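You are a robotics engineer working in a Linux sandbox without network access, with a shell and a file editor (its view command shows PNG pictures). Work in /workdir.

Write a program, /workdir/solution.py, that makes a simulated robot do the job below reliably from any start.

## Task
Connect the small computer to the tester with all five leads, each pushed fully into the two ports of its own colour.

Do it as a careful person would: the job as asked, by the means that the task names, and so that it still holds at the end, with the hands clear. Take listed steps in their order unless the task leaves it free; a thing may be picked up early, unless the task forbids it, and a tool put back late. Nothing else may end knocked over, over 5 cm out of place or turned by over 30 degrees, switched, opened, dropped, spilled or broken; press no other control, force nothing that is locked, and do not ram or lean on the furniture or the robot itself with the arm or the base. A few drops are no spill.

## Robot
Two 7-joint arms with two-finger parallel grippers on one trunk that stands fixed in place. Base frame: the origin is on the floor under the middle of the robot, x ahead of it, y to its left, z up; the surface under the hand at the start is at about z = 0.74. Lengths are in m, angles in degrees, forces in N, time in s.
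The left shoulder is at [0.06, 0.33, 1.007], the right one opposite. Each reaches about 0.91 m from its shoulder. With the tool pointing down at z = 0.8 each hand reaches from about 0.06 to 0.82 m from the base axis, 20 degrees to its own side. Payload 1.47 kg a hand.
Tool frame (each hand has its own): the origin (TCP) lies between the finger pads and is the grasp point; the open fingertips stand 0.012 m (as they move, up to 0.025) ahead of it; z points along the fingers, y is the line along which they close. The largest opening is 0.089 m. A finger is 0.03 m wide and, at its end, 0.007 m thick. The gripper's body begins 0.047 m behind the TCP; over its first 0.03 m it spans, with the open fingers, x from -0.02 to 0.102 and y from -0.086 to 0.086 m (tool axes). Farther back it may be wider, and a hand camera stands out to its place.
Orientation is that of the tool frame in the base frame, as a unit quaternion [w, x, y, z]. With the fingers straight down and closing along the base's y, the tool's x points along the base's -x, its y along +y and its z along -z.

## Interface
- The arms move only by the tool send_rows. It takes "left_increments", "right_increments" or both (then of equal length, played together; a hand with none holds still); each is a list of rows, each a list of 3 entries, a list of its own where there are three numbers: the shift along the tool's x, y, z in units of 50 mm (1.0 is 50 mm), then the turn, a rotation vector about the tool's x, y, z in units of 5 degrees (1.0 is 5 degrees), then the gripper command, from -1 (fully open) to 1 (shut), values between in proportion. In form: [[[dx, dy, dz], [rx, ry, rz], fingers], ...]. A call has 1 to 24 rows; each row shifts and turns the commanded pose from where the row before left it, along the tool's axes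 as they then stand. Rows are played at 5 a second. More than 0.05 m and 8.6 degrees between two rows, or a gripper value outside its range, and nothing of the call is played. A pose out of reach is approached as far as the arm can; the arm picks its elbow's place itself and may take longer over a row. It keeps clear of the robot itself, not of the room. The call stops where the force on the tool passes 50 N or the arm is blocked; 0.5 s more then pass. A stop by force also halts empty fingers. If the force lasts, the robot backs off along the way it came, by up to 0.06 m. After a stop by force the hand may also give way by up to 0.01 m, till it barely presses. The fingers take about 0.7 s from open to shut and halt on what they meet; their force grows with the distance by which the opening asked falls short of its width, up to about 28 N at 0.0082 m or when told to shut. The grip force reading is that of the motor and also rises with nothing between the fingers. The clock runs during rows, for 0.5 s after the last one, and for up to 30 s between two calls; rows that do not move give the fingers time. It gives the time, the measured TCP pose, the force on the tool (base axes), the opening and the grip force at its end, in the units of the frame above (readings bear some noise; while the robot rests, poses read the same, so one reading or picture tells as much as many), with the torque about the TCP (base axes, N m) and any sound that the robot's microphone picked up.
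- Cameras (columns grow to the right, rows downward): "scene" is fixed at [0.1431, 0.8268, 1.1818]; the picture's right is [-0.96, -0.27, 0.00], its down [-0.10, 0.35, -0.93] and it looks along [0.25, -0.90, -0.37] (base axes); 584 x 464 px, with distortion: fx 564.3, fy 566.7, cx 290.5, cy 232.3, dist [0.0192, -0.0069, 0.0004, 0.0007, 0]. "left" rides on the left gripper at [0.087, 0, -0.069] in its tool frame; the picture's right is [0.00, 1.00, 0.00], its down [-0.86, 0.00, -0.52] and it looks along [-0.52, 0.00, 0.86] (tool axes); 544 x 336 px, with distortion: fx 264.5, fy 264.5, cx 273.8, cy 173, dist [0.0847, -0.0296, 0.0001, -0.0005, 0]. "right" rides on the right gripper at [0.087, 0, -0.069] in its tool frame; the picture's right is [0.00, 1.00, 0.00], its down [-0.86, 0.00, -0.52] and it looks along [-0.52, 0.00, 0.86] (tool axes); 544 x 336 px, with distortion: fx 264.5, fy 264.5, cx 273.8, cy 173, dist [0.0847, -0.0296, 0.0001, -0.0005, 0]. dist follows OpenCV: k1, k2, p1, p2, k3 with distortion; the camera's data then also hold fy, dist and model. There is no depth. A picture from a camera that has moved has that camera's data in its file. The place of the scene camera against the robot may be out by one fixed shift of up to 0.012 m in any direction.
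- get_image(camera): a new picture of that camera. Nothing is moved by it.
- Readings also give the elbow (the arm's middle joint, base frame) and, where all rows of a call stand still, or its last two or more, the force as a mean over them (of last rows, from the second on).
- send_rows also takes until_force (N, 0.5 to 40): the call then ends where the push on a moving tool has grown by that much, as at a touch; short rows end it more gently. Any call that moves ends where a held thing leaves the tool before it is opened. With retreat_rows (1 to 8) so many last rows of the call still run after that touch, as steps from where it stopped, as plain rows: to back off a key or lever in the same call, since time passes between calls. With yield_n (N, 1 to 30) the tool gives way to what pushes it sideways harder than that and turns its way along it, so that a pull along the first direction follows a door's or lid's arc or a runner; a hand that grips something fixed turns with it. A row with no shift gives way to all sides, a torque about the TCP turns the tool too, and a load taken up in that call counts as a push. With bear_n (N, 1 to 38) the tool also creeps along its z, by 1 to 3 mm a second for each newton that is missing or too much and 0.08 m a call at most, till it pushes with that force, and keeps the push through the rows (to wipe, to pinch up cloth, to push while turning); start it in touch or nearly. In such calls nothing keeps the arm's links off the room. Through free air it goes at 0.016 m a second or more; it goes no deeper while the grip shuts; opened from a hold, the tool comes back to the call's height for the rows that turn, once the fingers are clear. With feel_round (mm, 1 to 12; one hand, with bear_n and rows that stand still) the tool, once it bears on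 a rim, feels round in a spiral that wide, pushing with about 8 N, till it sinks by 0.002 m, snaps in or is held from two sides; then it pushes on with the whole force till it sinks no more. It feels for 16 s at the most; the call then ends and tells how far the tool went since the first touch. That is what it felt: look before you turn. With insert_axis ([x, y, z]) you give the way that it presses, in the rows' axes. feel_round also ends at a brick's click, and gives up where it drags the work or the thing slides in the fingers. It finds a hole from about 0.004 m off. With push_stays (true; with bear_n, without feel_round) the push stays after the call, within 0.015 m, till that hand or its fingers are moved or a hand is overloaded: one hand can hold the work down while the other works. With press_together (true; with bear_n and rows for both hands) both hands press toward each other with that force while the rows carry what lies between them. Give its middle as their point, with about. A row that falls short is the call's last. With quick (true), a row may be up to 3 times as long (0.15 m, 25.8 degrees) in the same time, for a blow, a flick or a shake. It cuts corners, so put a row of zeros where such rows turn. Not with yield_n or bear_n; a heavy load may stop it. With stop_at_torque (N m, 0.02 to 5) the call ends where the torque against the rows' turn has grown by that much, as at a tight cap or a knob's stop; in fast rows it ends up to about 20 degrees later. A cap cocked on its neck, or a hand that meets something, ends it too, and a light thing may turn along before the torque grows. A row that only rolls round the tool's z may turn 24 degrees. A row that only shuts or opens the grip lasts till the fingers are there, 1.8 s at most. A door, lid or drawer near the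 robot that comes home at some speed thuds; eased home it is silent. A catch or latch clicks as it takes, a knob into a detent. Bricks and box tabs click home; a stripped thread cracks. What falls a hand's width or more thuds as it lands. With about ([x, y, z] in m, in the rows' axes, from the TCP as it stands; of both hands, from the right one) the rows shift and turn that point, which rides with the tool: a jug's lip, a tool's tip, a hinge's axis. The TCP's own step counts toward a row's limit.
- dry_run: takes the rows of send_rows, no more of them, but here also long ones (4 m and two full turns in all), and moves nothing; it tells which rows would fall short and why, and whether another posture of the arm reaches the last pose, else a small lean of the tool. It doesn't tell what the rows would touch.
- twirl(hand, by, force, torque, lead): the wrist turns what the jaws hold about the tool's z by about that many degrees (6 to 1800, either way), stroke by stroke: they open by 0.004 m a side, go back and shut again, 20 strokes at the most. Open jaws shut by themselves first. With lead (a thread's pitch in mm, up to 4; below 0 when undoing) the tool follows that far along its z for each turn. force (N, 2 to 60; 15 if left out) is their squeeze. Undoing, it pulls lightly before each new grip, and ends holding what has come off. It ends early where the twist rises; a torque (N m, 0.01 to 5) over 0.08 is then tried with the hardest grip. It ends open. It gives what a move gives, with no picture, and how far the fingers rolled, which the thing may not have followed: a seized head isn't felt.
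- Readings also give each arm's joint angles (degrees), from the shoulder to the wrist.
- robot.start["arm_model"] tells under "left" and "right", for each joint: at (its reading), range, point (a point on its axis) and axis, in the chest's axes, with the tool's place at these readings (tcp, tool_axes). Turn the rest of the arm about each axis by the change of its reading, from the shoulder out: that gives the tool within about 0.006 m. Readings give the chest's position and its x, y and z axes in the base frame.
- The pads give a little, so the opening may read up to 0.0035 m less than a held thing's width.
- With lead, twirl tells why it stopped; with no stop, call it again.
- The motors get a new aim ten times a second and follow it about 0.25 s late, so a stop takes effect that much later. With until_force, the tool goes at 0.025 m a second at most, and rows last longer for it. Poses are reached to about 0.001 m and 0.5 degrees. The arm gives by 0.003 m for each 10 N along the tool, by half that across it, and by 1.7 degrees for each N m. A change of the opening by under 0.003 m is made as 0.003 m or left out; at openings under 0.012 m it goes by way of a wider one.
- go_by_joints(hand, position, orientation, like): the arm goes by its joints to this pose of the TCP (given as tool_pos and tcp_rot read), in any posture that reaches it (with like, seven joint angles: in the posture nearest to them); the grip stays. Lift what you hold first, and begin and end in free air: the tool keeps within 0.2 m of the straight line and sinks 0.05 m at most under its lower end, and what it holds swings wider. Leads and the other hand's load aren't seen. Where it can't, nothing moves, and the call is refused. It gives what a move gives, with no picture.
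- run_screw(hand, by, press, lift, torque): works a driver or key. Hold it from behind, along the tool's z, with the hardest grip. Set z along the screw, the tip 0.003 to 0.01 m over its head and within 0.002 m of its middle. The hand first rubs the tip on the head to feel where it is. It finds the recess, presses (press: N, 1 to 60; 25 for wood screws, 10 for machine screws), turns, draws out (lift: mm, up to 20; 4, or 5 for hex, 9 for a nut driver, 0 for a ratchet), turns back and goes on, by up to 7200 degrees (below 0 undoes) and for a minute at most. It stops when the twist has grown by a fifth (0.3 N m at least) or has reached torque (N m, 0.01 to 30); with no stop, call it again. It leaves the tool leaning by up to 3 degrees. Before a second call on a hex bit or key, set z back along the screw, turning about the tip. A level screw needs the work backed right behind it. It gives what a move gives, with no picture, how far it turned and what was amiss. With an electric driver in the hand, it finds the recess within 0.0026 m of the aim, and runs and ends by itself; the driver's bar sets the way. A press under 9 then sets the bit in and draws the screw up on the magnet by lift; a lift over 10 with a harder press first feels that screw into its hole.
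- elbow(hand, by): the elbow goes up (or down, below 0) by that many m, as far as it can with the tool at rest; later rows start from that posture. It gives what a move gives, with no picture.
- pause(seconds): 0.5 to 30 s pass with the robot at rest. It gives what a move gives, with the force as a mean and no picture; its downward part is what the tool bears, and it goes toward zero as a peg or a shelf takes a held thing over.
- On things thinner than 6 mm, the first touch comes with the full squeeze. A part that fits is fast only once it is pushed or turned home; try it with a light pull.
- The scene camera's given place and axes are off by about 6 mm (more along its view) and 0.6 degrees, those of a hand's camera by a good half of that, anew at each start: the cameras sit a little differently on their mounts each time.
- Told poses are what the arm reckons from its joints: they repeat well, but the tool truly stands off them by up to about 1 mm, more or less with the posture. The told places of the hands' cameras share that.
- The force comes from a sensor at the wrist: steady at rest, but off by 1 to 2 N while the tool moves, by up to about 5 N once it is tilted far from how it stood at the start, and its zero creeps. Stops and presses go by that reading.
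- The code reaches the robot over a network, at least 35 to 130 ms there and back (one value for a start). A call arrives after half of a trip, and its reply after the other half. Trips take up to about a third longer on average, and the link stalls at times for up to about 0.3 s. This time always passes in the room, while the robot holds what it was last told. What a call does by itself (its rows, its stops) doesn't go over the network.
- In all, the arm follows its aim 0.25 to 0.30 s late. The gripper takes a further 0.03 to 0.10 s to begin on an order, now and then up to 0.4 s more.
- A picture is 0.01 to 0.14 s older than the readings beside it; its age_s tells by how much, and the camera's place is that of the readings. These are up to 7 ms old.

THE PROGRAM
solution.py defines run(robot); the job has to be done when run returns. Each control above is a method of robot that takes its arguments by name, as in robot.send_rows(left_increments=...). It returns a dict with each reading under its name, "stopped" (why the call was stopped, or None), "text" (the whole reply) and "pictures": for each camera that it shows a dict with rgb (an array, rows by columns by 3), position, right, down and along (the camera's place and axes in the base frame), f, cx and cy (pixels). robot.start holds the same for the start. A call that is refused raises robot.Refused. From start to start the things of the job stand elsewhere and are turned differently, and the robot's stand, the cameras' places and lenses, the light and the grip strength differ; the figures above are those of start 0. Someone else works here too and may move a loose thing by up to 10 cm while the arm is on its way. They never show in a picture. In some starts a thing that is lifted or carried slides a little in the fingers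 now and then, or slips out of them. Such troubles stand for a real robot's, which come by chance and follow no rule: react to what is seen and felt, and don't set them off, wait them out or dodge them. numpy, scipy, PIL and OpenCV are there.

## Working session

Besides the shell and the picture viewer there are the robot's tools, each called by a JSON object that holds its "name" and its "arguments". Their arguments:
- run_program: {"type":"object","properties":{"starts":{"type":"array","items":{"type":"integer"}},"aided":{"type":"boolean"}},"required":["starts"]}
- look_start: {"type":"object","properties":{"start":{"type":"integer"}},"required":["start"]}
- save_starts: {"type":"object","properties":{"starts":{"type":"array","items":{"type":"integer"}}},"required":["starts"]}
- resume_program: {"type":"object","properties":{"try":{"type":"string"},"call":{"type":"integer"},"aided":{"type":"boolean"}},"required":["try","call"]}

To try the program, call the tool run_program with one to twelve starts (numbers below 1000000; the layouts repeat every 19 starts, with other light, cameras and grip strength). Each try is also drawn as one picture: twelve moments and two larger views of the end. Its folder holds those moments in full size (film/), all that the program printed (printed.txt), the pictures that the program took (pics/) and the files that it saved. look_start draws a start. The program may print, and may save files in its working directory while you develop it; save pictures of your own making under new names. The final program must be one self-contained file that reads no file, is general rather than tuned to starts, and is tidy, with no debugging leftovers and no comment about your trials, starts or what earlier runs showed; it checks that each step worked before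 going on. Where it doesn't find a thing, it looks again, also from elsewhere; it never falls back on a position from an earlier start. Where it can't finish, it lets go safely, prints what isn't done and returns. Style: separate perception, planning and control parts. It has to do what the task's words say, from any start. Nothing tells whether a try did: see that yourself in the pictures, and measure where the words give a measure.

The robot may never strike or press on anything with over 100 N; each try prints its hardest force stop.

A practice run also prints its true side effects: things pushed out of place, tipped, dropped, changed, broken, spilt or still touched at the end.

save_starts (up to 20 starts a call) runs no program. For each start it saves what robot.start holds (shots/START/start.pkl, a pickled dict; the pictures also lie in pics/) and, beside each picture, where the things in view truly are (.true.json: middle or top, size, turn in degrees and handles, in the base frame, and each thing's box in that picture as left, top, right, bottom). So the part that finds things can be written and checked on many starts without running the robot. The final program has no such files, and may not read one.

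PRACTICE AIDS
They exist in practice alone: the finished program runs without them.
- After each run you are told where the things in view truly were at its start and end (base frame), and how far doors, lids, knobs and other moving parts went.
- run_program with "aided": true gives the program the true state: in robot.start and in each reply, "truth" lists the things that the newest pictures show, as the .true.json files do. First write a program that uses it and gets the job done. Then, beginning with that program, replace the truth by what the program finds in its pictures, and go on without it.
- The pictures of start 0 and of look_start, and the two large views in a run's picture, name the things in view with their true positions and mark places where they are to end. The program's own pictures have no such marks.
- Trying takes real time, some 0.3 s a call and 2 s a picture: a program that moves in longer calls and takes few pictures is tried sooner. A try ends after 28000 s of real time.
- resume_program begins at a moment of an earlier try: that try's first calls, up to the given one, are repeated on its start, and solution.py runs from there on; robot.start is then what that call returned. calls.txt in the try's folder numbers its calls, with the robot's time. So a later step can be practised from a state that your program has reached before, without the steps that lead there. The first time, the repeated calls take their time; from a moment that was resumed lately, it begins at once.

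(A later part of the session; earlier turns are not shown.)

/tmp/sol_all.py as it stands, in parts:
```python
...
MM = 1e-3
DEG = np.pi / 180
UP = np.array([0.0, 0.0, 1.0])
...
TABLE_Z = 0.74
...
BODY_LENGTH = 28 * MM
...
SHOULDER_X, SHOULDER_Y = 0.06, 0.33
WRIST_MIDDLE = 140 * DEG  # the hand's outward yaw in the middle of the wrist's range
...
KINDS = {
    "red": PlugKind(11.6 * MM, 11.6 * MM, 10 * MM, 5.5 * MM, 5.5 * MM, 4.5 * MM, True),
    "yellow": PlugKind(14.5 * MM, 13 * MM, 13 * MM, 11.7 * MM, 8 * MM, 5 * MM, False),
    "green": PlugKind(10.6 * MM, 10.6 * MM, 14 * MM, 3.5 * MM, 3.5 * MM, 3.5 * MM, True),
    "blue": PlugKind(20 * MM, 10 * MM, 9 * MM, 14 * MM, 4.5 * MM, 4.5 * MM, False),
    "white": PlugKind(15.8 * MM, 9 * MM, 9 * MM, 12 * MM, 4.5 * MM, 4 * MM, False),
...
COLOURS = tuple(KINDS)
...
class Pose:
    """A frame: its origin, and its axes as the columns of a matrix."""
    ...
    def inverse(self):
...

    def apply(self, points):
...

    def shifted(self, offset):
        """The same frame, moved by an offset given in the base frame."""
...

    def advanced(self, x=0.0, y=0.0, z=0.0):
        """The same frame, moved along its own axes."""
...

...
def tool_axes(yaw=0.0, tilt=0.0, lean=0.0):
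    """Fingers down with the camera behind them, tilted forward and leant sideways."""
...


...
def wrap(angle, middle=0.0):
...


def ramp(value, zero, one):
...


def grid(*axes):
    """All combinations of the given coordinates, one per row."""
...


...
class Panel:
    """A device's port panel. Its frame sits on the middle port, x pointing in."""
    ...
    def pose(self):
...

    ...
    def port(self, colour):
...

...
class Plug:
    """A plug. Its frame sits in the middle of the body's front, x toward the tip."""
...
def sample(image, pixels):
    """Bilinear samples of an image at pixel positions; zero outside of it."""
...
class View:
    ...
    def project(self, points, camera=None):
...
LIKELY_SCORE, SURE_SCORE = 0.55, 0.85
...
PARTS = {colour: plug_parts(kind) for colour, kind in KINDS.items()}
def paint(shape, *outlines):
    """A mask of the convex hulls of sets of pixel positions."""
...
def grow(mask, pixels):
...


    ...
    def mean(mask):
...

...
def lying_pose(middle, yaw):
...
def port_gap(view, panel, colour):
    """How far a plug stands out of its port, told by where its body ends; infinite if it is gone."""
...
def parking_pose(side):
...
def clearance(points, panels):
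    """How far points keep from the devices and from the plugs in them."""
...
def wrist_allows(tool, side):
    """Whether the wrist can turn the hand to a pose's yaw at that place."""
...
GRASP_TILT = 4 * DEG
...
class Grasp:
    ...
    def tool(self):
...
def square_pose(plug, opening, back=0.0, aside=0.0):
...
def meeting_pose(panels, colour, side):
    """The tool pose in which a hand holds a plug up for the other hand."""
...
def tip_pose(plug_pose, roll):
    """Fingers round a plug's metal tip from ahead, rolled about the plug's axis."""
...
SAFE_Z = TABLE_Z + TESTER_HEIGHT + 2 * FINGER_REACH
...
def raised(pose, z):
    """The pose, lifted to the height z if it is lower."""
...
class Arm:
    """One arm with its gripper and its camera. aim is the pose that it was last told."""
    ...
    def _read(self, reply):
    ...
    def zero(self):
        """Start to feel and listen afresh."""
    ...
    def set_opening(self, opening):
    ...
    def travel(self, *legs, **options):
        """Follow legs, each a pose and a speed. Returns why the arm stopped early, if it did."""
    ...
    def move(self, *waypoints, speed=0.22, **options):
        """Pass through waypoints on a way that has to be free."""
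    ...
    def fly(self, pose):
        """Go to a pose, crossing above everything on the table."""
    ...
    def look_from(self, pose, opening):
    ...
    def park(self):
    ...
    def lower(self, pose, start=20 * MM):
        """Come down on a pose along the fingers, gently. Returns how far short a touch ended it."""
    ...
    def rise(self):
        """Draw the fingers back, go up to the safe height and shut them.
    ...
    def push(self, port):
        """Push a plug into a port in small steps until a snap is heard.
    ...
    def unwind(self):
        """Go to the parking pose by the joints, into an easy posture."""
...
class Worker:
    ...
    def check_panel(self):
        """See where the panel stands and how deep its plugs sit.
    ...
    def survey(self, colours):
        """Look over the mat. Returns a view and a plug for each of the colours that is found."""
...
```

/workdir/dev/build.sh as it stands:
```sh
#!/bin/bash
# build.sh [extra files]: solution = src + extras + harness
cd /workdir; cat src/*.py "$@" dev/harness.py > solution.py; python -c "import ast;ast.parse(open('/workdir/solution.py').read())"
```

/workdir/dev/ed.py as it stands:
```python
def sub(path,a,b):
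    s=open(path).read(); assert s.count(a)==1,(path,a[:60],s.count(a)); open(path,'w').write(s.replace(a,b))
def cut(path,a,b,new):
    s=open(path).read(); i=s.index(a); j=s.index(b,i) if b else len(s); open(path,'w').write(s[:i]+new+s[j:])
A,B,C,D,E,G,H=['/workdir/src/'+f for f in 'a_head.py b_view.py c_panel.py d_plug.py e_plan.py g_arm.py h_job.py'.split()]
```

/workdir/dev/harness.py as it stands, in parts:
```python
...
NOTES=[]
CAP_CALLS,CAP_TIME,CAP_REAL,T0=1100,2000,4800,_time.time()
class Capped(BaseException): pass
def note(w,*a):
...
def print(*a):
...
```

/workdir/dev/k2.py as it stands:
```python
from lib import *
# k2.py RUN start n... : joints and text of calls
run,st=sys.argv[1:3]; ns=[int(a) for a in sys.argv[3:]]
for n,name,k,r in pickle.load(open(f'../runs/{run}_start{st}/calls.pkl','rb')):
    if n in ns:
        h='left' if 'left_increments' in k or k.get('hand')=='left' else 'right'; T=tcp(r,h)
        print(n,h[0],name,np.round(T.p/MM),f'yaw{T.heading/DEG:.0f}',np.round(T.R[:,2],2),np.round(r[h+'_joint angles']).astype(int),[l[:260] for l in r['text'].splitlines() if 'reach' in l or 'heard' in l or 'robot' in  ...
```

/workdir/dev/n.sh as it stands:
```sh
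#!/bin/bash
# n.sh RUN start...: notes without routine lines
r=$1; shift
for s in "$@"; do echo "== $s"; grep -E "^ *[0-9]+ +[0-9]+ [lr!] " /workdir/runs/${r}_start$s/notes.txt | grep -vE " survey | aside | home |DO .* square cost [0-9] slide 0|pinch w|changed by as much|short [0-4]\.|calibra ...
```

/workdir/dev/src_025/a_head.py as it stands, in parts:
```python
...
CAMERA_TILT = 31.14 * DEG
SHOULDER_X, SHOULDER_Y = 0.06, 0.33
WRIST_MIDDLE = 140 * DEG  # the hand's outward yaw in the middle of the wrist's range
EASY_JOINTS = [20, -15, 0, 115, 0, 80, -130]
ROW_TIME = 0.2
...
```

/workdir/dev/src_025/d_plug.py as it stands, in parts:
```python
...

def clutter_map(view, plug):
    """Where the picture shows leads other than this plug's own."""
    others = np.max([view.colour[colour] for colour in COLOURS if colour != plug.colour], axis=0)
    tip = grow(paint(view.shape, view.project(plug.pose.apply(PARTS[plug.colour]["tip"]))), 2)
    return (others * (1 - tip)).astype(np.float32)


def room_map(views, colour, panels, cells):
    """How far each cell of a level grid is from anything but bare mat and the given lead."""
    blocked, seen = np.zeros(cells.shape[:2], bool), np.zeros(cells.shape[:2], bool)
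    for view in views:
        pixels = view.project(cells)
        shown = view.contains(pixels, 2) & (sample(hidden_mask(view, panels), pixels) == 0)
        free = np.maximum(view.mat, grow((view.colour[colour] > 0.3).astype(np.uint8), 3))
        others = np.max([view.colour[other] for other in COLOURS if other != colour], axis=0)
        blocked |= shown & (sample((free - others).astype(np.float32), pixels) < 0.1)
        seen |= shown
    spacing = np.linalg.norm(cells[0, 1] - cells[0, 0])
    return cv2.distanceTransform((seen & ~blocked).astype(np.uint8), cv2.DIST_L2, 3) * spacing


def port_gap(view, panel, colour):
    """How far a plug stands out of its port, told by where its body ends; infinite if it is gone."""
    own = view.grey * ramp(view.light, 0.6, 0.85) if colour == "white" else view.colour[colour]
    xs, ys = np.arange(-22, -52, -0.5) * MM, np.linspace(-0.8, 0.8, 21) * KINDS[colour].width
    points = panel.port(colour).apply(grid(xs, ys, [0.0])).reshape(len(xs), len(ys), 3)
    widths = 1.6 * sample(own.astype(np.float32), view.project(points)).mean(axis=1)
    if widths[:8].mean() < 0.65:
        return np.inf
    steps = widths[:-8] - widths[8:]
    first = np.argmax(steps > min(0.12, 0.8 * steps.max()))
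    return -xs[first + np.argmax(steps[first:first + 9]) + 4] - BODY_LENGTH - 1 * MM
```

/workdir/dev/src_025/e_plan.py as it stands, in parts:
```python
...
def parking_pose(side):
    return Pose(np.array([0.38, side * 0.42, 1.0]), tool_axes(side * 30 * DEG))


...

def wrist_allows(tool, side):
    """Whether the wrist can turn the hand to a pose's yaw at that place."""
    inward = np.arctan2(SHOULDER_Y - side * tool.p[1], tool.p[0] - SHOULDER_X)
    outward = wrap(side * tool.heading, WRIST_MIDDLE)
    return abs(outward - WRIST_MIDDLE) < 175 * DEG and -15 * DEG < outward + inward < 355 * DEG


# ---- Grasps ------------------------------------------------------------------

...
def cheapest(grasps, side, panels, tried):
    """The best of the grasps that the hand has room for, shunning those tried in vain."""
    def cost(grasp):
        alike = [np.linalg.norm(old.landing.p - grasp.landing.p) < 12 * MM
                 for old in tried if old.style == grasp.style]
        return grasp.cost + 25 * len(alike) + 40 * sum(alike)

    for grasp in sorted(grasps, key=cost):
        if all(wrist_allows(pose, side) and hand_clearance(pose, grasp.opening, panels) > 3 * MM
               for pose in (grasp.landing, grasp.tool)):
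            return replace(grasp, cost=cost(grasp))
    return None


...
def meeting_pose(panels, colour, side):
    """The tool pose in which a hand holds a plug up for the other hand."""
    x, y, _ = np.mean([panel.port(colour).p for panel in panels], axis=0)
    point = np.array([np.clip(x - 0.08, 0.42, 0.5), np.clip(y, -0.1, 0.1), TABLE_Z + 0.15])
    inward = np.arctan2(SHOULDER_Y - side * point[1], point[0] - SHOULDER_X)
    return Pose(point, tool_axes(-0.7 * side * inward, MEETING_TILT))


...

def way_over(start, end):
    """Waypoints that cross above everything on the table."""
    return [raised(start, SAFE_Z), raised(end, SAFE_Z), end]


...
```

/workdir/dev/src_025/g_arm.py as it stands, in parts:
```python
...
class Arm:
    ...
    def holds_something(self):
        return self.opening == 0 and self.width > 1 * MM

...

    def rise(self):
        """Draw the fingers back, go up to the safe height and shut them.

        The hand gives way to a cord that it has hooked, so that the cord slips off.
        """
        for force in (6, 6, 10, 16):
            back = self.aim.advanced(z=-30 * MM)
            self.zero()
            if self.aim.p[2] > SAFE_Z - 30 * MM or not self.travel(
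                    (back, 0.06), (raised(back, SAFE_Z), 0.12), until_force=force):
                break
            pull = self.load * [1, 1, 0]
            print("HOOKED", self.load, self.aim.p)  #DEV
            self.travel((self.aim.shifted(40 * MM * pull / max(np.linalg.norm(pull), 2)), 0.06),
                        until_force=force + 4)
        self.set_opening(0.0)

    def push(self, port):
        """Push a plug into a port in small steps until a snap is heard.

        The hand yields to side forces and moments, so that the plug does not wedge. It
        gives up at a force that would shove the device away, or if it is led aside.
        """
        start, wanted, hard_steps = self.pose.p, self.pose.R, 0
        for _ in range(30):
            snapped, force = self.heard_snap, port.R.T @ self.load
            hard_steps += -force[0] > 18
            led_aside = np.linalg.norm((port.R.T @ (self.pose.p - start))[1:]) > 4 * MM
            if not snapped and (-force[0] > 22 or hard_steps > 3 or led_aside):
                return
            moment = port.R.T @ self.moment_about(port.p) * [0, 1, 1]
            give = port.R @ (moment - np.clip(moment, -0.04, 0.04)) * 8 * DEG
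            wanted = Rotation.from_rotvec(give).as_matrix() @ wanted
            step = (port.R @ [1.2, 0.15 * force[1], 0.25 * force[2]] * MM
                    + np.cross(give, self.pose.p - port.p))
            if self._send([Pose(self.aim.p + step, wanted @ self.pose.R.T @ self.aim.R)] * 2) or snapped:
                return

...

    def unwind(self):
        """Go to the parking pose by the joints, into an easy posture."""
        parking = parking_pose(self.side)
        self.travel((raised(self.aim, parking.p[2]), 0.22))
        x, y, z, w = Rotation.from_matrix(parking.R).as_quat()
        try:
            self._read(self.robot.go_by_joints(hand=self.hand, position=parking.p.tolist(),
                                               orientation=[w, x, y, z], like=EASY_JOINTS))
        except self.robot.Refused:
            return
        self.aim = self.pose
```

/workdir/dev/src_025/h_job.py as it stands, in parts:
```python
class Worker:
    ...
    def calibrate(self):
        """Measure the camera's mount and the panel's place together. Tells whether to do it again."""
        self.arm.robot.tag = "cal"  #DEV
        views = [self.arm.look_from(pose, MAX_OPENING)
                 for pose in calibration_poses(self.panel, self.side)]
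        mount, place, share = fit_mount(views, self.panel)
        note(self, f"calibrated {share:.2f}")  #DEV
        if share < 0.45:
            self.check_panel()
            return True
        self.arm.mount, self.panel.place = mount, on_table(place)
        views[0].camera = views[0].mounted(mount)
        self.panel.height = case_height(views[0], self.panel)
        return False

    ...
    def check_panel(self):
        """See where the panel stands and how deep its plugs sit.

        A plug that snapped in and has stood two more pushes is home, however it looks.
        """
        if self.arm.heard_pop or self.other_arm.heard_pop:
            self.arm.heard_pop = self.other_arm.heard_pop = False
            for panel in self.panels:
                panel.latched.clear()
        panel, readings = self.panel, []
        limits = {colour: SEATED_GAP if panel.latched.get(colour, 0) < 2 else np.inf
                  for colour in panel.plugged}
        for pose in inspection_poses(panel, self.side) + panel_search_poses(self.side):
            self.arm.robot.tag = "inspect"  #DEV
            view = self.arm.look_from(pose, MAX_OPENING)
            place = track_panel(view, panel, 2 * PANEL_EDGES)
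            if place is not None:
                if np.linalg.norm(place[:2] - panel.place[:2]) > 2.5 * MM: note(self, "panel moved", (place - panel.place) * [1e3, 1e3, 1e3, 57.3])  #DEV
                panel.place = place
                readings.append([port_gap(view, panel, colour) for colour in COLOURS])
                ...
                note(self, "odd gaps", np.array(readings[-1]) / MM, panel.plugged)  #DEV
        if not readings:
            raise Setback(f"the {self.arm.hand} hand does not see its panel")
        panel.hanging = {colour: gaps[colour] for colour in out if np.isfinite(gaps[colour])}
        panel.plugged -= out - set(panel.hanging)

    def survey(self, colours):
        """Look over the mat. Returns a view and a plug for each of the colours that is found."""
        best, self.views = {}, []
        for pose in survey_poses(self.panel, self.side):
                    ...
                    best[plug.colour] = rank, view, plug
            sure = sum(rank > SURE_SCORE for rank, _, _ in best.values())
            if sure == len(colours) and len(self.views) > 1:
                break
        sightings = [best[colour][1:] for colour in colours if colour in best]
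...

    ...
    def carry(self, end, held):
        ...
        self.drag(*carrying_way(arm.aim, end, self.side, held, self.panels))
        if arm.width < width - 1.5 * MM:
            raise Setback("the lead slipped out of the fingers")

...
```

```bash
cd /workdir/dev; python - <<'E'
from ed import *
cut(D,"def port_gap(",None,'''def port_gap(view, panel, colour):
    """How far a plug stands out of its port, told by where its body ends; infinite if it is gone.

    A plug that has snapped in is taken to be home while other cords hide it.
    """
    own = view.grey * ramp(view.light, 0.6, 0.85) if colour == "white" else view.colour[colour]
    xs, ys = np.arange(-22, -52, -0.5) * MM, np.linspace(-0.8, 0.8, 21) * KINDS[colour].width
    pixels = view.project(panel.port(colour).apply(grid(xs, ys, [0.0]))).reshape(len(xs), -1, 2)
    widths = 1.6 * sample(own.astype(np.float32), pixels).mean(axis=1)
    if widths[:8].mean() < 0.65:
        cover = 1.6 * sample(other_leads(view, colour), pixels[:8]).mean()
        return 0.0 if colour in panel.latched and cover > 0.15 else np.inf
    steps = widths[:-8] - widths[8:]
    first = np.argmax(steps > min(0.12, 0.8 * steps.max()))
    return -xs[first + np.argmax(steps[first:first + 9]) + 4] - BODY_LENGTH - 1 * MM


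''')
cut(D,"def clutter_map(","def room_map",'''def other_leads(view, colour):
    """Where the picture shows leads of any other colour."""
    maps = [view.colour[other] for other in COLOURS if other != colour]
    return np.max(maps, axis=0).astype(np.float32)


def clutter_map(view, plug):
    """Where the picture shows other leads, leaving out this plug's metal tip."""
    tip = grow(paint(view.shape, view.project(plug.pose.apply(PARTS[plug.colour]["tip"]))), 2)
    return other_leads(view, plug.colour) * (1 - tip)


''')
sub(D,'''        others = np.max([view.colour[other] for other in COLOURS if other != colour], axis=0)
        blocked |= shown & (sample((free - others).astype(np.float32), pixels) < 0.1)
''','''        free = free.astype(np.float32) - other_leads(view, colour)
        blocked |= shown & (sample(free, pixels) < 0.1)
''')
sub(E,"[0.38, side * 0.42, 1.0]","[0.38, side * 0.42, 1.04]")
cut(E,"def wrist_allows(","# ---- Grasps",'''def arm_allows(tool, side):
    """Whether the wrist can turn the hand to a pose's yaw, and the arm has room to fold for it."""
    inward = np.arctan2(SHOULDER_Y - side * tool.p[1], tool.p[0] - SHOULDER_X)
    outward = wrap(side * tool.heading, WRIST_MIDDLE)
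    wrist = tool.apply([0.0, 0.0, -HAND_LENGTH])
    fold = np.hypot(wrist[0] - SHOULDER_X, side * wrist[1] - SHOULDER_Y)
    return (abs(outward - WRIST_MIDDLE) < 175 * DEG and -15 * DEG < outward + inward < 355 * DEG
            and (fold > 0.24 or tool.R[2, 2] < -np.cos(12 * DEG)))


''')
sub(E,"wrist_allows(pose, side)","arm_allows(pose, side)")
sub(A,"SHOULDER_X, SHOULDER_Y = 0.06, 0.33\n","SHOULDER_X, SHOULDER_Y = 0.06, 0.33\nHAND_LENGTH = 0.246  # from the wrist to the tool's origin\n")
sub(G,"self.width > 1 * MM","self.width > 0.3 * MM")
cut(G,"    def rise(self):","    def push(self",'''    def rise(self):
        """Draw the fingers back, go up to the safe height and shut them.

        The hand gives way to a cord that it has hooked, so that the cord slips off.
        If the arm has no room to rise, the hand is first set upright.
        """
        for force in (6, 6, 10, 16):
            if self.aim.p[2] > SAFE_Z - 30 * MM:
                break
            back = self.aim.advanced(z=-30 * MM)
            self.zero()
            stopped = self.travel((back, 0.06), (raised(back, SAFE_Z), 0.12), until_force=force)
            if stopped: print("HOOKED", stopped[:70], self.load, self.aim.p)  #DEV
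            if stopped and "force" in stopped:
                pull = self.load * [1, 1, 0]
                slack = self.aim.shifted(40 * MM * pull / max(np.linalg.norm(pull), 2))
                self.travel((slack, 0.06), until_force=force + 4)
            elif stopped:
                self.travel((way_out(self.aim, self.side), 0.06), until_force=force + 4)
        self.set_opening(0.0)

''')
cut(G,"    def unwind(self):","        x, y, z, w = Rot",'''    def unwind(self):
        """Go to the parking pose by the joints, into an easy posture.

        The hand swings wide on this way, so it is only taken from high above the table.
        """
        parking = parking_pose(self.side)
        self.travel((raised(self.aim, parking.p[2]), 0.22))
        if self.aim.p[2] < parking.p[2] - 50 * MM:
            self.travel((parking, 0.1), until_force=10)
        if self.aim.p[2] < parking.p[2] - 50 * MM:
            return
''')
sub(E,'''def way_over(start, end):''','''def way_out(tool, side):
    """An upright pose a little way toward the parking place."""
    way = parking_pose(side).p - tool.p
    return Pose(tool.p + 60 * MM * way / np.linalg.norm(way), tool_axes(tool.heading))


def way_over(start, end):''')
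sub(H,'''        self.check_panel()
        waiting = [''','''        if not self.check_panel():
            return False
        waiting = [''')
sub(H,'''"""See where the panel stands and how deep its plugs sit.
''','''"""See where the panel stands and how deep its plugs sit. Tells whether it was seen.
''')
sub(H,"                  for colour in panel.plugged}","                  for colour in panel.plugged | set(panel.latched)}")
cut(H,"        if not readings:","    def survey(",'''        if not readings:
            print(f"the {self.arm.hand} hand does not see its panel")
            return False
        panel.hanging = {colour: gaps[colour] for colour in out if np.isfinite(gaps[colour])}
        panel.plugged = set(limits) - out | set(panel.hanging)
        return True

''')
sub(H,'''            sure = sum(rank > SURE_SCORE for rank, _, _ in best.values())
            if sure == len(colours) and len(self.views) > 1:
''','''            sure = [plug.middle for rank, _, plug in best.values() if rank > SURE_SCORE]
            cord_needed = bool(sure) and clearance(np.array(sure), self.panels) < 45 * MM
            if len(sure) == len(colours) and len(self.views) > 1 + cord_needed:
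''')
sub(H,'''        if arm.width < width - 1.5 * MM:''','''        if arm.width < width - 1.5 * MM or not arm.holds_something:''')
E
cat > x7.py <<'E'

def run(robot):
    left, right = Arm(robot, "left"), Arm(robot, "right")
    w=type('W',(),dict(arm=right))
    left.park()
    for a in (right,):
        a.unwind()
        a.look_from(Pose(np.array([.46,-.219,.921]),tool_axes(0,-12*DEG)),0.0)
        a.look_from(Pose(np.array([.37,-.28,.94]),tool_axes(-90*DEG,-22*DEG)),0.0)
        a.look_from(Pose(np.array([.37,-.50,.94]),tool_axes(-90*DEG,-22*DEG)),0.0)
        a.look_from(Pose(np.array([.37,-.06,.94]),tool_axes(-90*DEG,-22*DEG)),0.0)
        R=tool_axes(-68*DEG,0,38*DEG); note(w,R[:,2])
        L=Pose(np.array([.44,-.11,.775]),R)
        a.fly(L.advanced(z=-.07)); a.lower(L); a.travel((Pose(np.array([.355,-.14,.775]),R),.06),until_force=8); note(w,a.joints,a.aim.p)
        a.rise(); note(w,'risen',a.joints,a.aim.p,a.aim.R[:,2])
        a.unwind(); note(w,'unwound',a.joints,a.aim.p,a.aim.R[:,2])
    print("end")
E
./build.sh dev/x7.py; X="odd gaps" W=100 ./n.sh 025 40 41 43 47 50 52 54 61 70 74
```

```text
== 40
67 l green rake 93 slide 61 [441 171] 87;115 l yellow square 36 slide 42 [370 169] 100;148 l green pinch 116 [394 137] 89;156 ! HOOKED [1 -1 -1] [0 0 0];199 l STUCK [-2 -1 2] [-19 -1 0];222 l panel moved [2 -2 0 0];226 l PRESS yellow 1;243 l STUCK [-0 0 -0] [-23 0 3];300 r short 8;300 ! something is in the way the red plug;343 r red square 73 [405 -239] -79;347 r short 9;347 ! something is in the way the red plug;355 r red rake 90 slide 49 [405 -237] -79;374 r yellow square 19 [359 -208] -100;480 r red square 50 [364 -246] -112;485 r short 5;502 r STUCK [-8 0 -5] [-19 -1 -0];526 r STUCK [3 2 -6 ] [-22 0 2];536 r red pinch 89 [455 -113] -5;553 r red square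 75 [336 -242] -53;590 ! All five leads are connected.;
== 41
165 l yellow pinch 84 [494 293] 79;316 r red square 37 [291 -237] -109;319 r short 7;319 ! something is in the way the red plug;329 r blue square 33 slide 36 [269 -243] -109;363 r red square 25 [321 -237] -144;402 ! All five leads are connected.;
== 43
81 l white square 66 [305 117] 94;233 r short 6;233 ! something is in the way the red plug;241 r yellow pinch 110 [442 -221] -59;322 r red pinch 70 [445 -311] -83;339 r red square 25 [398 -268] -54;445 ! All five leads are connected.;
== 47
183 l yellow square 39 slide 48 [422 72] 93;378 r green rake 88 slide 75 [511 -355] -88;432 ! All five leads are connected.;
== 50
82 l yellow pinch 76 [578 187] 81;101 l green rake 91 slide 50 [538 19] 70;347 r yellow pinch 90 [516 -301] -128;432 r green rake 85 slide 55 [521 -462] -97;437 ! the green lead is held back;444 r green pinch 76 [507 -461] -107;496 ! All five leads are connected.;
== 52
249 r ROLLED yellow 13;252 r meeting [49, -13, -12, 163, -158, 42, -14];258 r felt 12 [0 0 -0];261 r felt 8 [0 -0 -0];269 r turned 90 tip 8 -> 14;408 ! All five leads are connected.;
== 54
370 ! All five leads are connected.;
== 61
30 l green rake 92 slide 54 [538 166] 86;41 l red rake 91 slide 49 [548 71] 65;125 l red square 24 slide 18 [502 87] 75;160 l yellow square 27 slide 24 [461 95] 82;183 l STUCK [-5 -0 -0] [-23 2 2];248 r red square 30 slide 30 [488 -324] -84;291 r blue square 40 [414 -223] -94;323 r green rake 88 slide 57 [513 -298] -80;328 ! the green lead is held back;339 r yellow rake 111 slide 81 [562 -335] -76;392 r yellow pinch 92 [530 -326] -42;487 ! All five leads are connected.;
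== 70
22 r PEEL yellow pinch 90 [549 -353];39 r bears [-16 5 -4] [4 -0 6];41 r pulled [0 0 -1] [-16 5 -4] [4 -0 6];269 r yellow square 27 slide 24 [383 -294] -90;423 r blue square 140 slide 54 [413 -167] -85;459 ! All five leads are connected.;
== 74
27 l PEEL yellow pinch 84 [595 202];44 l bears [-14 -1 -5] [5 3 9];46 l pulled [0 -0 -1] [-14 -1 -5] [5 3 9];63 l panel moved [2 2 0 -0];225 l blue square 16 [408 58] 87;338 r green rake 85 slide 60 [532 -304] -70;343 ! the green lead is held back;350 r green pinch 89 [517 -307] -78;353 r short 7;353 ! something is in the way the green plug;363 ! there is no room for the hand the green plug;372 ! there is no room for the hand the green plug;381 r yellow square 18 [484 -258] -101;386 r ROLLED yellow 13;390 r meeting [23, -0, 8, 149, -162, 40, -9];395 ! : out of reach;407 r green rake 110 slide 45 [518 -308] -80;424 r yellow rake 88 slide 77 [509 -95] 36;477 r green square 80 slide 30 [479 -303] -91;515 r yellow square 208 [449 -97] 74;549 ! All five leads are connected.;
```

{"name": "run_program", "arguments": {"starts": [63]}}

```text
start 63: the program ran to its end; ended at 43 s after 17 calls; force stops 0; side effects: none; picture: runs/026_start63/film.png
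truly, at the start (base frame, m): white keyboard lead middle [0.282, -0.002, 0.742]; white keyboard plug middle [0.291, 0.257, 0.745], turned -2.0 degrees; white keyboard plug middle [0.275, -0.261, 0.745], turned 178.0 degrees; blue video lead middle [0.238, -0.07, 0.742]; blue video plug middle [0.229, 0.176, 0.745], turned -3.0 degrees; red power lead middle [0.398, -0.135, 0.743]; red power plug middle [0.356, 0.119, 0.746], turned 9.0 degrees; red power plug middle [0.43, -0.392, 0.746], turned -173.0 degrees; yellow network lead middle [0.411, -0.059, 0.743]; yellow network plug middle [0.406, 0.185, 0.747], turned 0.0 degrees; yellow network plug middle [0.393, -0.301, 0.747], turned -177.0 degrees; green sound lead middle [0.484, 0.024, 0.742]; green sound plug middle [0.508, 0.285, 0.745], turned -5.0 degrees; green sound plug middle [0.461, -0.237, 0.745], turned 175.0 degrees; tester middle [0.579, -0.217, 0.8], turned -89.0 degrees; small computer middle [0.581, 0.065, 0.779], turned -95.0 degrees
truly, at the end (base frame, m): white keyboard lead middle [0.282, -0.002, 0.742]; white keyboard plug middle [0.291, 0.257, 0.745], turned -2.0 degrees; blue video lead middle [0.238, -0.07, 0.742]; blue video plug middle [0.229, 0.176, 0.745], turned -3.0 degrees; red power lead middle [0.398, -0.135, 0.743]; red power plug middle [0.356, 0.119, 0.746], turned 9.0 degrees; red power plug middle [0.43, -0.392, 0.746], turned -173.0 degrees; yellow network lead middle [0.411, -0.059, 0.743]; yellow network plug middle [0.406, 0.185, 0.747], turned 0.0 degrees; yellow network plug middle [0.393, -0.301, 0.747], turned -177.0 degrees; green sound lead middle [0.484, 0.024, 0.742]; green sound plug middle [0.508, 0.285, 0.745], turned -5.0 degrees; green sound plug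 middle [0.461, -0.237, 0.745], turned 175.0 degrees; new board middle [0.375, 0.485, 0.759], turned -90.0 degrees; pink foam pad middle [0.375, 0.485, 0.743], turned -90.0 degrees; scrap tray middle [0.5, 0.482, 0.754], turned -90.0 degrees
0 setbacks;   17   43 ! end
```

```bash
cd /workdir/dev; cut -c1-200 ../runs/026_start63/notes.txt; python k2.py 025 74 389 390 391 392 393 394 395 | cut -c1-260; python k2.py 024 38 255 256 257 258| cut -c1-200;  python k2.py 025 52 252 253 254 255 256 | cut -c1-200
```

```text
  10   16 r [ 0.57  0.23 -0.79]
  14   27 r [7.2, 22.1, 40.1, 172.9, 32.1, -53.4, -100.9] [ 0.35 -0.14  0.78]
  15   36 r risen [158.4, 41.3, -144.4, 161.5, -112.4, -29.6, 28.3] [ 0.34 -0.15  0.91] [ 0.57  0.23 -0.79]
  17   43 r unwound [12.6, -31.5, -22.0, 131.6, -11.6, 78.2, -154.0] [ 0.38 -0.42  1.04] [ 0.  0. -1.]
  17   43 ! end
389 r send_rows [ 500. -100.  870.] yaw19 [ 0.07  0.02 -1.  ] [  21    9    8  124   -3   43 -169] []
390 r send_rows [499. -99. 889.] yaw19 [ 0.89  0.31 -0.35] [  23    0    8  150 -162   40   -9] []
391 l go_by_joints [ 380.  420. 1000.] yaw30 [ 0.  0. -1.] [  14  -31  -25  138  -13   72 -153] []
392 l send_rows [548. -71. 964.] yaw108 [-0.38 -0.13 -0.92] [ 30  61   8  25  12 109 -35] ['left hand out of reach, approached as far as the arm can: row 13 (row 13: the arm is stretched; short by 0.011 m and 2.0 degrees)']
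393 l send_rows [549. -70. 966.] yaw108 [-0.38 -0.13 -0.92] [ 30  61   8  24  12 109 -35] ['left hand out of reach, approached as far as the arm can: row 1 (row 1: the arm is stretched; short by 0.011 m and 0.0 degrees)']
394 l send_rows [ 379.  419. 1002.] yaw30 [ 0.  0. -1.] [   1  -29  -14  138   -7   71 -159] []
395 r send_rows [499. -99. 870.] yaw19 [ 0.07  0.02 -1.  ] [  21   10    7  124   -3   43 -169] []
255 r send_rows [457.  -8. 890.] yaw27 [ 0.83  0.43 -0.35] [ 131  -59  -94  152 -158   64  -66] []
256 l send_rows [505.  19. 965.] yaw117 [-0.37 -0.19 -0.91] [  6  28  27  84   8  84 -33] []
258 l send_rows [498.  14. 947.] yaw117 [-0.37 -0.19 -0.91] [  6  28  27  87   9  81 -33] []
252 r send_rows [ 419. -100.  889.] yaw23 [ 0.86  0.37 -0.35] [  50  -13  -13  164 -158   42  -14] []
253 l go_by_joints [ 380.  420. 1000.] yaw30 [ 0. -0. -1.] [  14  -31  -25  138  -13   72 -153] []
254 l send_rows [470. -79. 964.] yaw113 [-0.38 -0.16 -0.91] [ 31  32   8  74  17  86 -32] []
256 l send_rows [464. -81. 946.] yaw113 [-0.38 -0.16 -0.91] [ 31  32   8  78  17  83 -32] []
```

```bash
cd /workdir/dev; python - <<'E'
from ed import *
sub(E,"    point = np.array([np.clip(x - 0.08, 0.42, 0.5), np.clip(y, -0.1, 0.1), TABLE_Z + 0.15])\n",
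"    point = np.array([np.clip(x - 0.08, 0.42, 0.47), side * np.clip(side * y, -0.1, 0.06),\n                      TABLE_Z + 0.15])\n")
sub('harness.py',"1100,2000,4800","900,1700,3500")
E
cat > x7.py <<'E'

def run(robot):
    left, right = Arm(robot, "left"), Arm(robot, "right")
    w=type('W',(),dict(arm=right))
    left.park()
    a=right; a.unwind(); a.set_opening(0.)
    R=tool_axes(-68*DEG,0,38*DEG); x,y,z,q=Rotation.from_matrix(R).as_quat()
    a._read(robot.go_by_joints(hand='right',position=[.42,-.12,.98],orientation=[q,x,y,z],like=[-100,-20,130,160,0,-30,-65])); a.aim=a.pose; note(w,a.joints)
    L=Pose(np.array([.44,-.11,.775]),R)
    a.move(L.advanced(z=-.07)); a.lower(L); a.travel((Pose(np.array([.362,-.14,.772]),R),.06),until_force=8); note(w,a.joints,a.aim.p)
    a.rise(); note(w,'risen',a.joints,a.aim.p,a.aim.R[:,2])
    a.unwind(); note(w,'unwound',a.joints,a.aim.p,a.aim.R[:,2])
    # reach of the meeting, both ways, at the extremes
    for arm,helper in ((right,left),(left,right)):
        for x,y in ((.7,arm.side*.2),(.4,-arm.side*.2),(.7,-arm.side*.2),(.4,arm.side*.2)):
            P=[Panel(np.array([x,y,.78,0]),COLOURS,.1)]*2; m=meeting_pose(P,'yellow',arm.side).shifted(UP*.02)
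            lying=Plug('yellow',lying_pose([0,0,TABLE_Z+.0065],0)); held=square_pose(lying,.0145).inverse()@lying.pose
            try:
                if arm.is_wound_up: arm.unwind()
                arm.fly(Pose(m.p,tool_axes(m.heading,GRASP_TILT))); arm.move(m); plug=m@held; helper.opening=.025
                helper.fly(tip_pose(plug,helper.side*90*DEG).advanced(z=-.04)); j=helper.joints
                helper.move(tip_pose(plug,helper.side*90*DEG)); helper.move(tip_pose(plug,0)); note(w,arm.hand,m.p,'ok',j,helper.joints)
            except Setback as e: note(w,arm.hand,m.p,e,helper.text[-200:])
            helper.travel((helper.aim.advanced(z=-.05),.1)); helper.park(); arm.travel((Pose(m.p,tool_axes(m.heading,GRASP_TILT)),.2))
        arm.park()
    print("end")
E
./build.sh dev/x7.py
```

```text
(no output)
```

{"name": "run_program", "arguments": {"starts": [63]}}

```text
start 63: the program ran to its end; ended at 202 s after 77 calls; force stops 0; side effects: none; picture: runs/027_start63/film.png
truly, at the start (base frame, m): white keyboard lead middle [0.282, -0.002, 0.742]; white keyboard plug middle [0.291, 0.257, 0.745], turned -2.0 degrees; white keyboard plug middle [0.275, -0.261, 0.745], turned 178.0 degrees; blue video lead middle [0.238, -0.07, 0.742]; blue video plug middle [0.229, 0.176, 0.745], turned -3.0 degrees; red power lead middle [0.398, -0.135, 0.743]; red power plug middle [0.356, 0.119, 0.746], turned 9.0 degrees; red power plug middle [0.43, -0.392, 0.746], turned -173.0 degrees; yellow network lead middle [0.411, -0.059, 0.743]; yellow network plug middle [0.406, 0.185, 0.747], turned 0.0 degrees; yellow network plug middle [0.393, -0.301, 0.747], turned -177.0 degrees; green sound lead middle [0.484, 0.024, 0.742]; green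 sound plug middle [0.508, 0.285, 0.745], turned -5.0 degrees; green sound plug middle [0.461, -0.237, 0.745], turned 175.0 degrees; tester middle [0.579, -0.217, 0.8], turned -89.0 degrees; small computer middle [0.581, 0.065, 0.779], turned -95.0 degrees
truly, at the end (base frame, m): white keyboard lead middle [0.282, -0.002, 0.742]; white keyboard plug middle [0.291, 0.257, 0.745], turned -2.0 degrees; blue video lead middle [0.238, -0.07, 0.742]; blue video plug middle [0.229, 0.176, 0.745], turned -3.0 degrees; red power lead middle [0.398, -0.135, 0.743]; red power plug middle [0.356, 0.119, 0.746], turned 9.0 degrees; red power plug middle [0.43, -0.392, 0.746], turned -173.0 degrees; yellow network lead middle [0.411, -0.059, 0.743]; yellow network plug middle [0.406, 0.185, 0.747], turned 0.0 degrees; yellow network plug middle [0.393, -0.301, 0.747], turned -177.0 degrees; green sound lead middle [0.484, 0.024, 0.742]; green sound plug middle [0.508, 0.285, 0.745], turned -5.0 degrees; green sound plug middle [0.461, -0.237, 0.745], turned 175.0 degrees; new board middle [0.375, 0.485, 0.759], turned -90.0 degrees; pink foam pad middle [0.375, 0.485, 0.743], turned -90.0 degrees; scrap tray middle [0.5, 0.482, 0.754], turned -90.0 degrees
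0 setbacks;   77  202 ! end
```

```bash
cd /workdir/dev; cut -c1-260 ../runs/027_start63/notes.txt
```

```text
   4   10 r [-129.7, 33.0, 157.6, 157.4, -46.7, 20.8, -45.6]
   8   20 r [-101.3, -2.0, 134.0, 156.0, -159.6, 15.9, 79.7] [ 0.36 -0.14  0.77]
   9   26 r risen [-128.3, 45.4, 151.1, 173.4, -71.2, 22.1, -26.4] [ 0.34 -0.15  0.91] [ 0.57  0.23 -0.79]
  11   32 r unwound [12.2, -31.6, -21.8, 131.8, -11.4, 78.1, -154.2] [ 0.38 -0.42  1.04] [ 0. -0. -1.]
  16   46 r right [ 0.47 -0.06  0.91] ok [36.7, 37.6, -10.6, 62.2, 25.1, 96.3, -40.0] [29.6, 34.8, 3.3, 72.1, 18.0, 87.3, -127.4]
  24   67 r right [0.42 0.1  0.91] ok [12.0, 7.5, 4.6, 105.1, 18.2, 83.5, -43.2] [9.9, 7.0, 8.5, 111.9, 18.7, 76.9, -133.4]
  32   87 r right [0.47 0.1  0.91] ok [3.6, 18.0, 13.8, 91.6, 13.9, 86.8, -43.2] [-3.5, 17.9, 23.3, 99.0, 11.9, 79.8, -132.0]
  40  108 r right [ 0.42 -0.06  0.91] ok [1.5, 30.6, 42.9, 82.3, 1.5, 83.9, -22.7] [-10.2, 38.2, 60.7, 89.5, -10.2, 77.7, -105.2]
  49  131 r left [0.47 0.06 0.91] ok [50.2, 41.3, -35.1, 61.1, 38.8, 101.4, -46.3] [47.3, 36.3, -23.3, 72.0, 31.6, 91.0, -134.6]
  57  151 r left [ 0.42 -0.1   0.91] ok [34.4, 7.7, -19.3, 105.0, 20.8, 84.7, -45.4] [30.9, 6.7, -13.5, 112.1, 21.1, 77.5, -135.5]
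  65  170 r left [ 0.47 -0.1   0.91] ok [22.4, 18.0, -8.6, 91.0, 19.6, 88.8, -47.5] [15.3, 16.5, 1.5, 98.9, 17.8, 81.1, -136.4]
  73  192 r left [0.42 0.06 0.91] ok [20.6, 25.0, 16.2, 82.7, 14.2, 84.9, -31.3] [10.8, 26.2, 30.0, 89.8, 9.0, 77.6, -117.9]
  77  202 ! end
```

```bash
cd /workdir; dev/build.sh; cp -r src dev/src_028; cd dev; python g1.py 025 45 41 2>&1 | grep -v -i warn | cut -c1-140
```

```text
45 l r[-0.5 0.5 0.0] y[0.0 2.0 0.5] g[-0.5 2.5 1.0] b[0.0 1.0 0.0] w[-1.0 3.0 0.0]
45 r r[-1.0 -0.5 -0.5] y[0.0 0.0 0.0] g[-0.5 0.5 0.0] b[-0.5 0.5 0.0] w[-0.5 0.0 -0.5]
41 l r[-1.0 0.0 -1.0] y[0.0 0.0 0.0] g[-1.0 -0.5 -1.0] b[-0.5 0.0 -0.5] w[-1.0 -0.5 -0.5]
41 r r[-0.5 -0.5 -0.5] y[0.0 0.5 0.5] g[0.0 0.5 0.5] b[0.0 0.5 0.0] w[-0.5 0.0 0.0]
```

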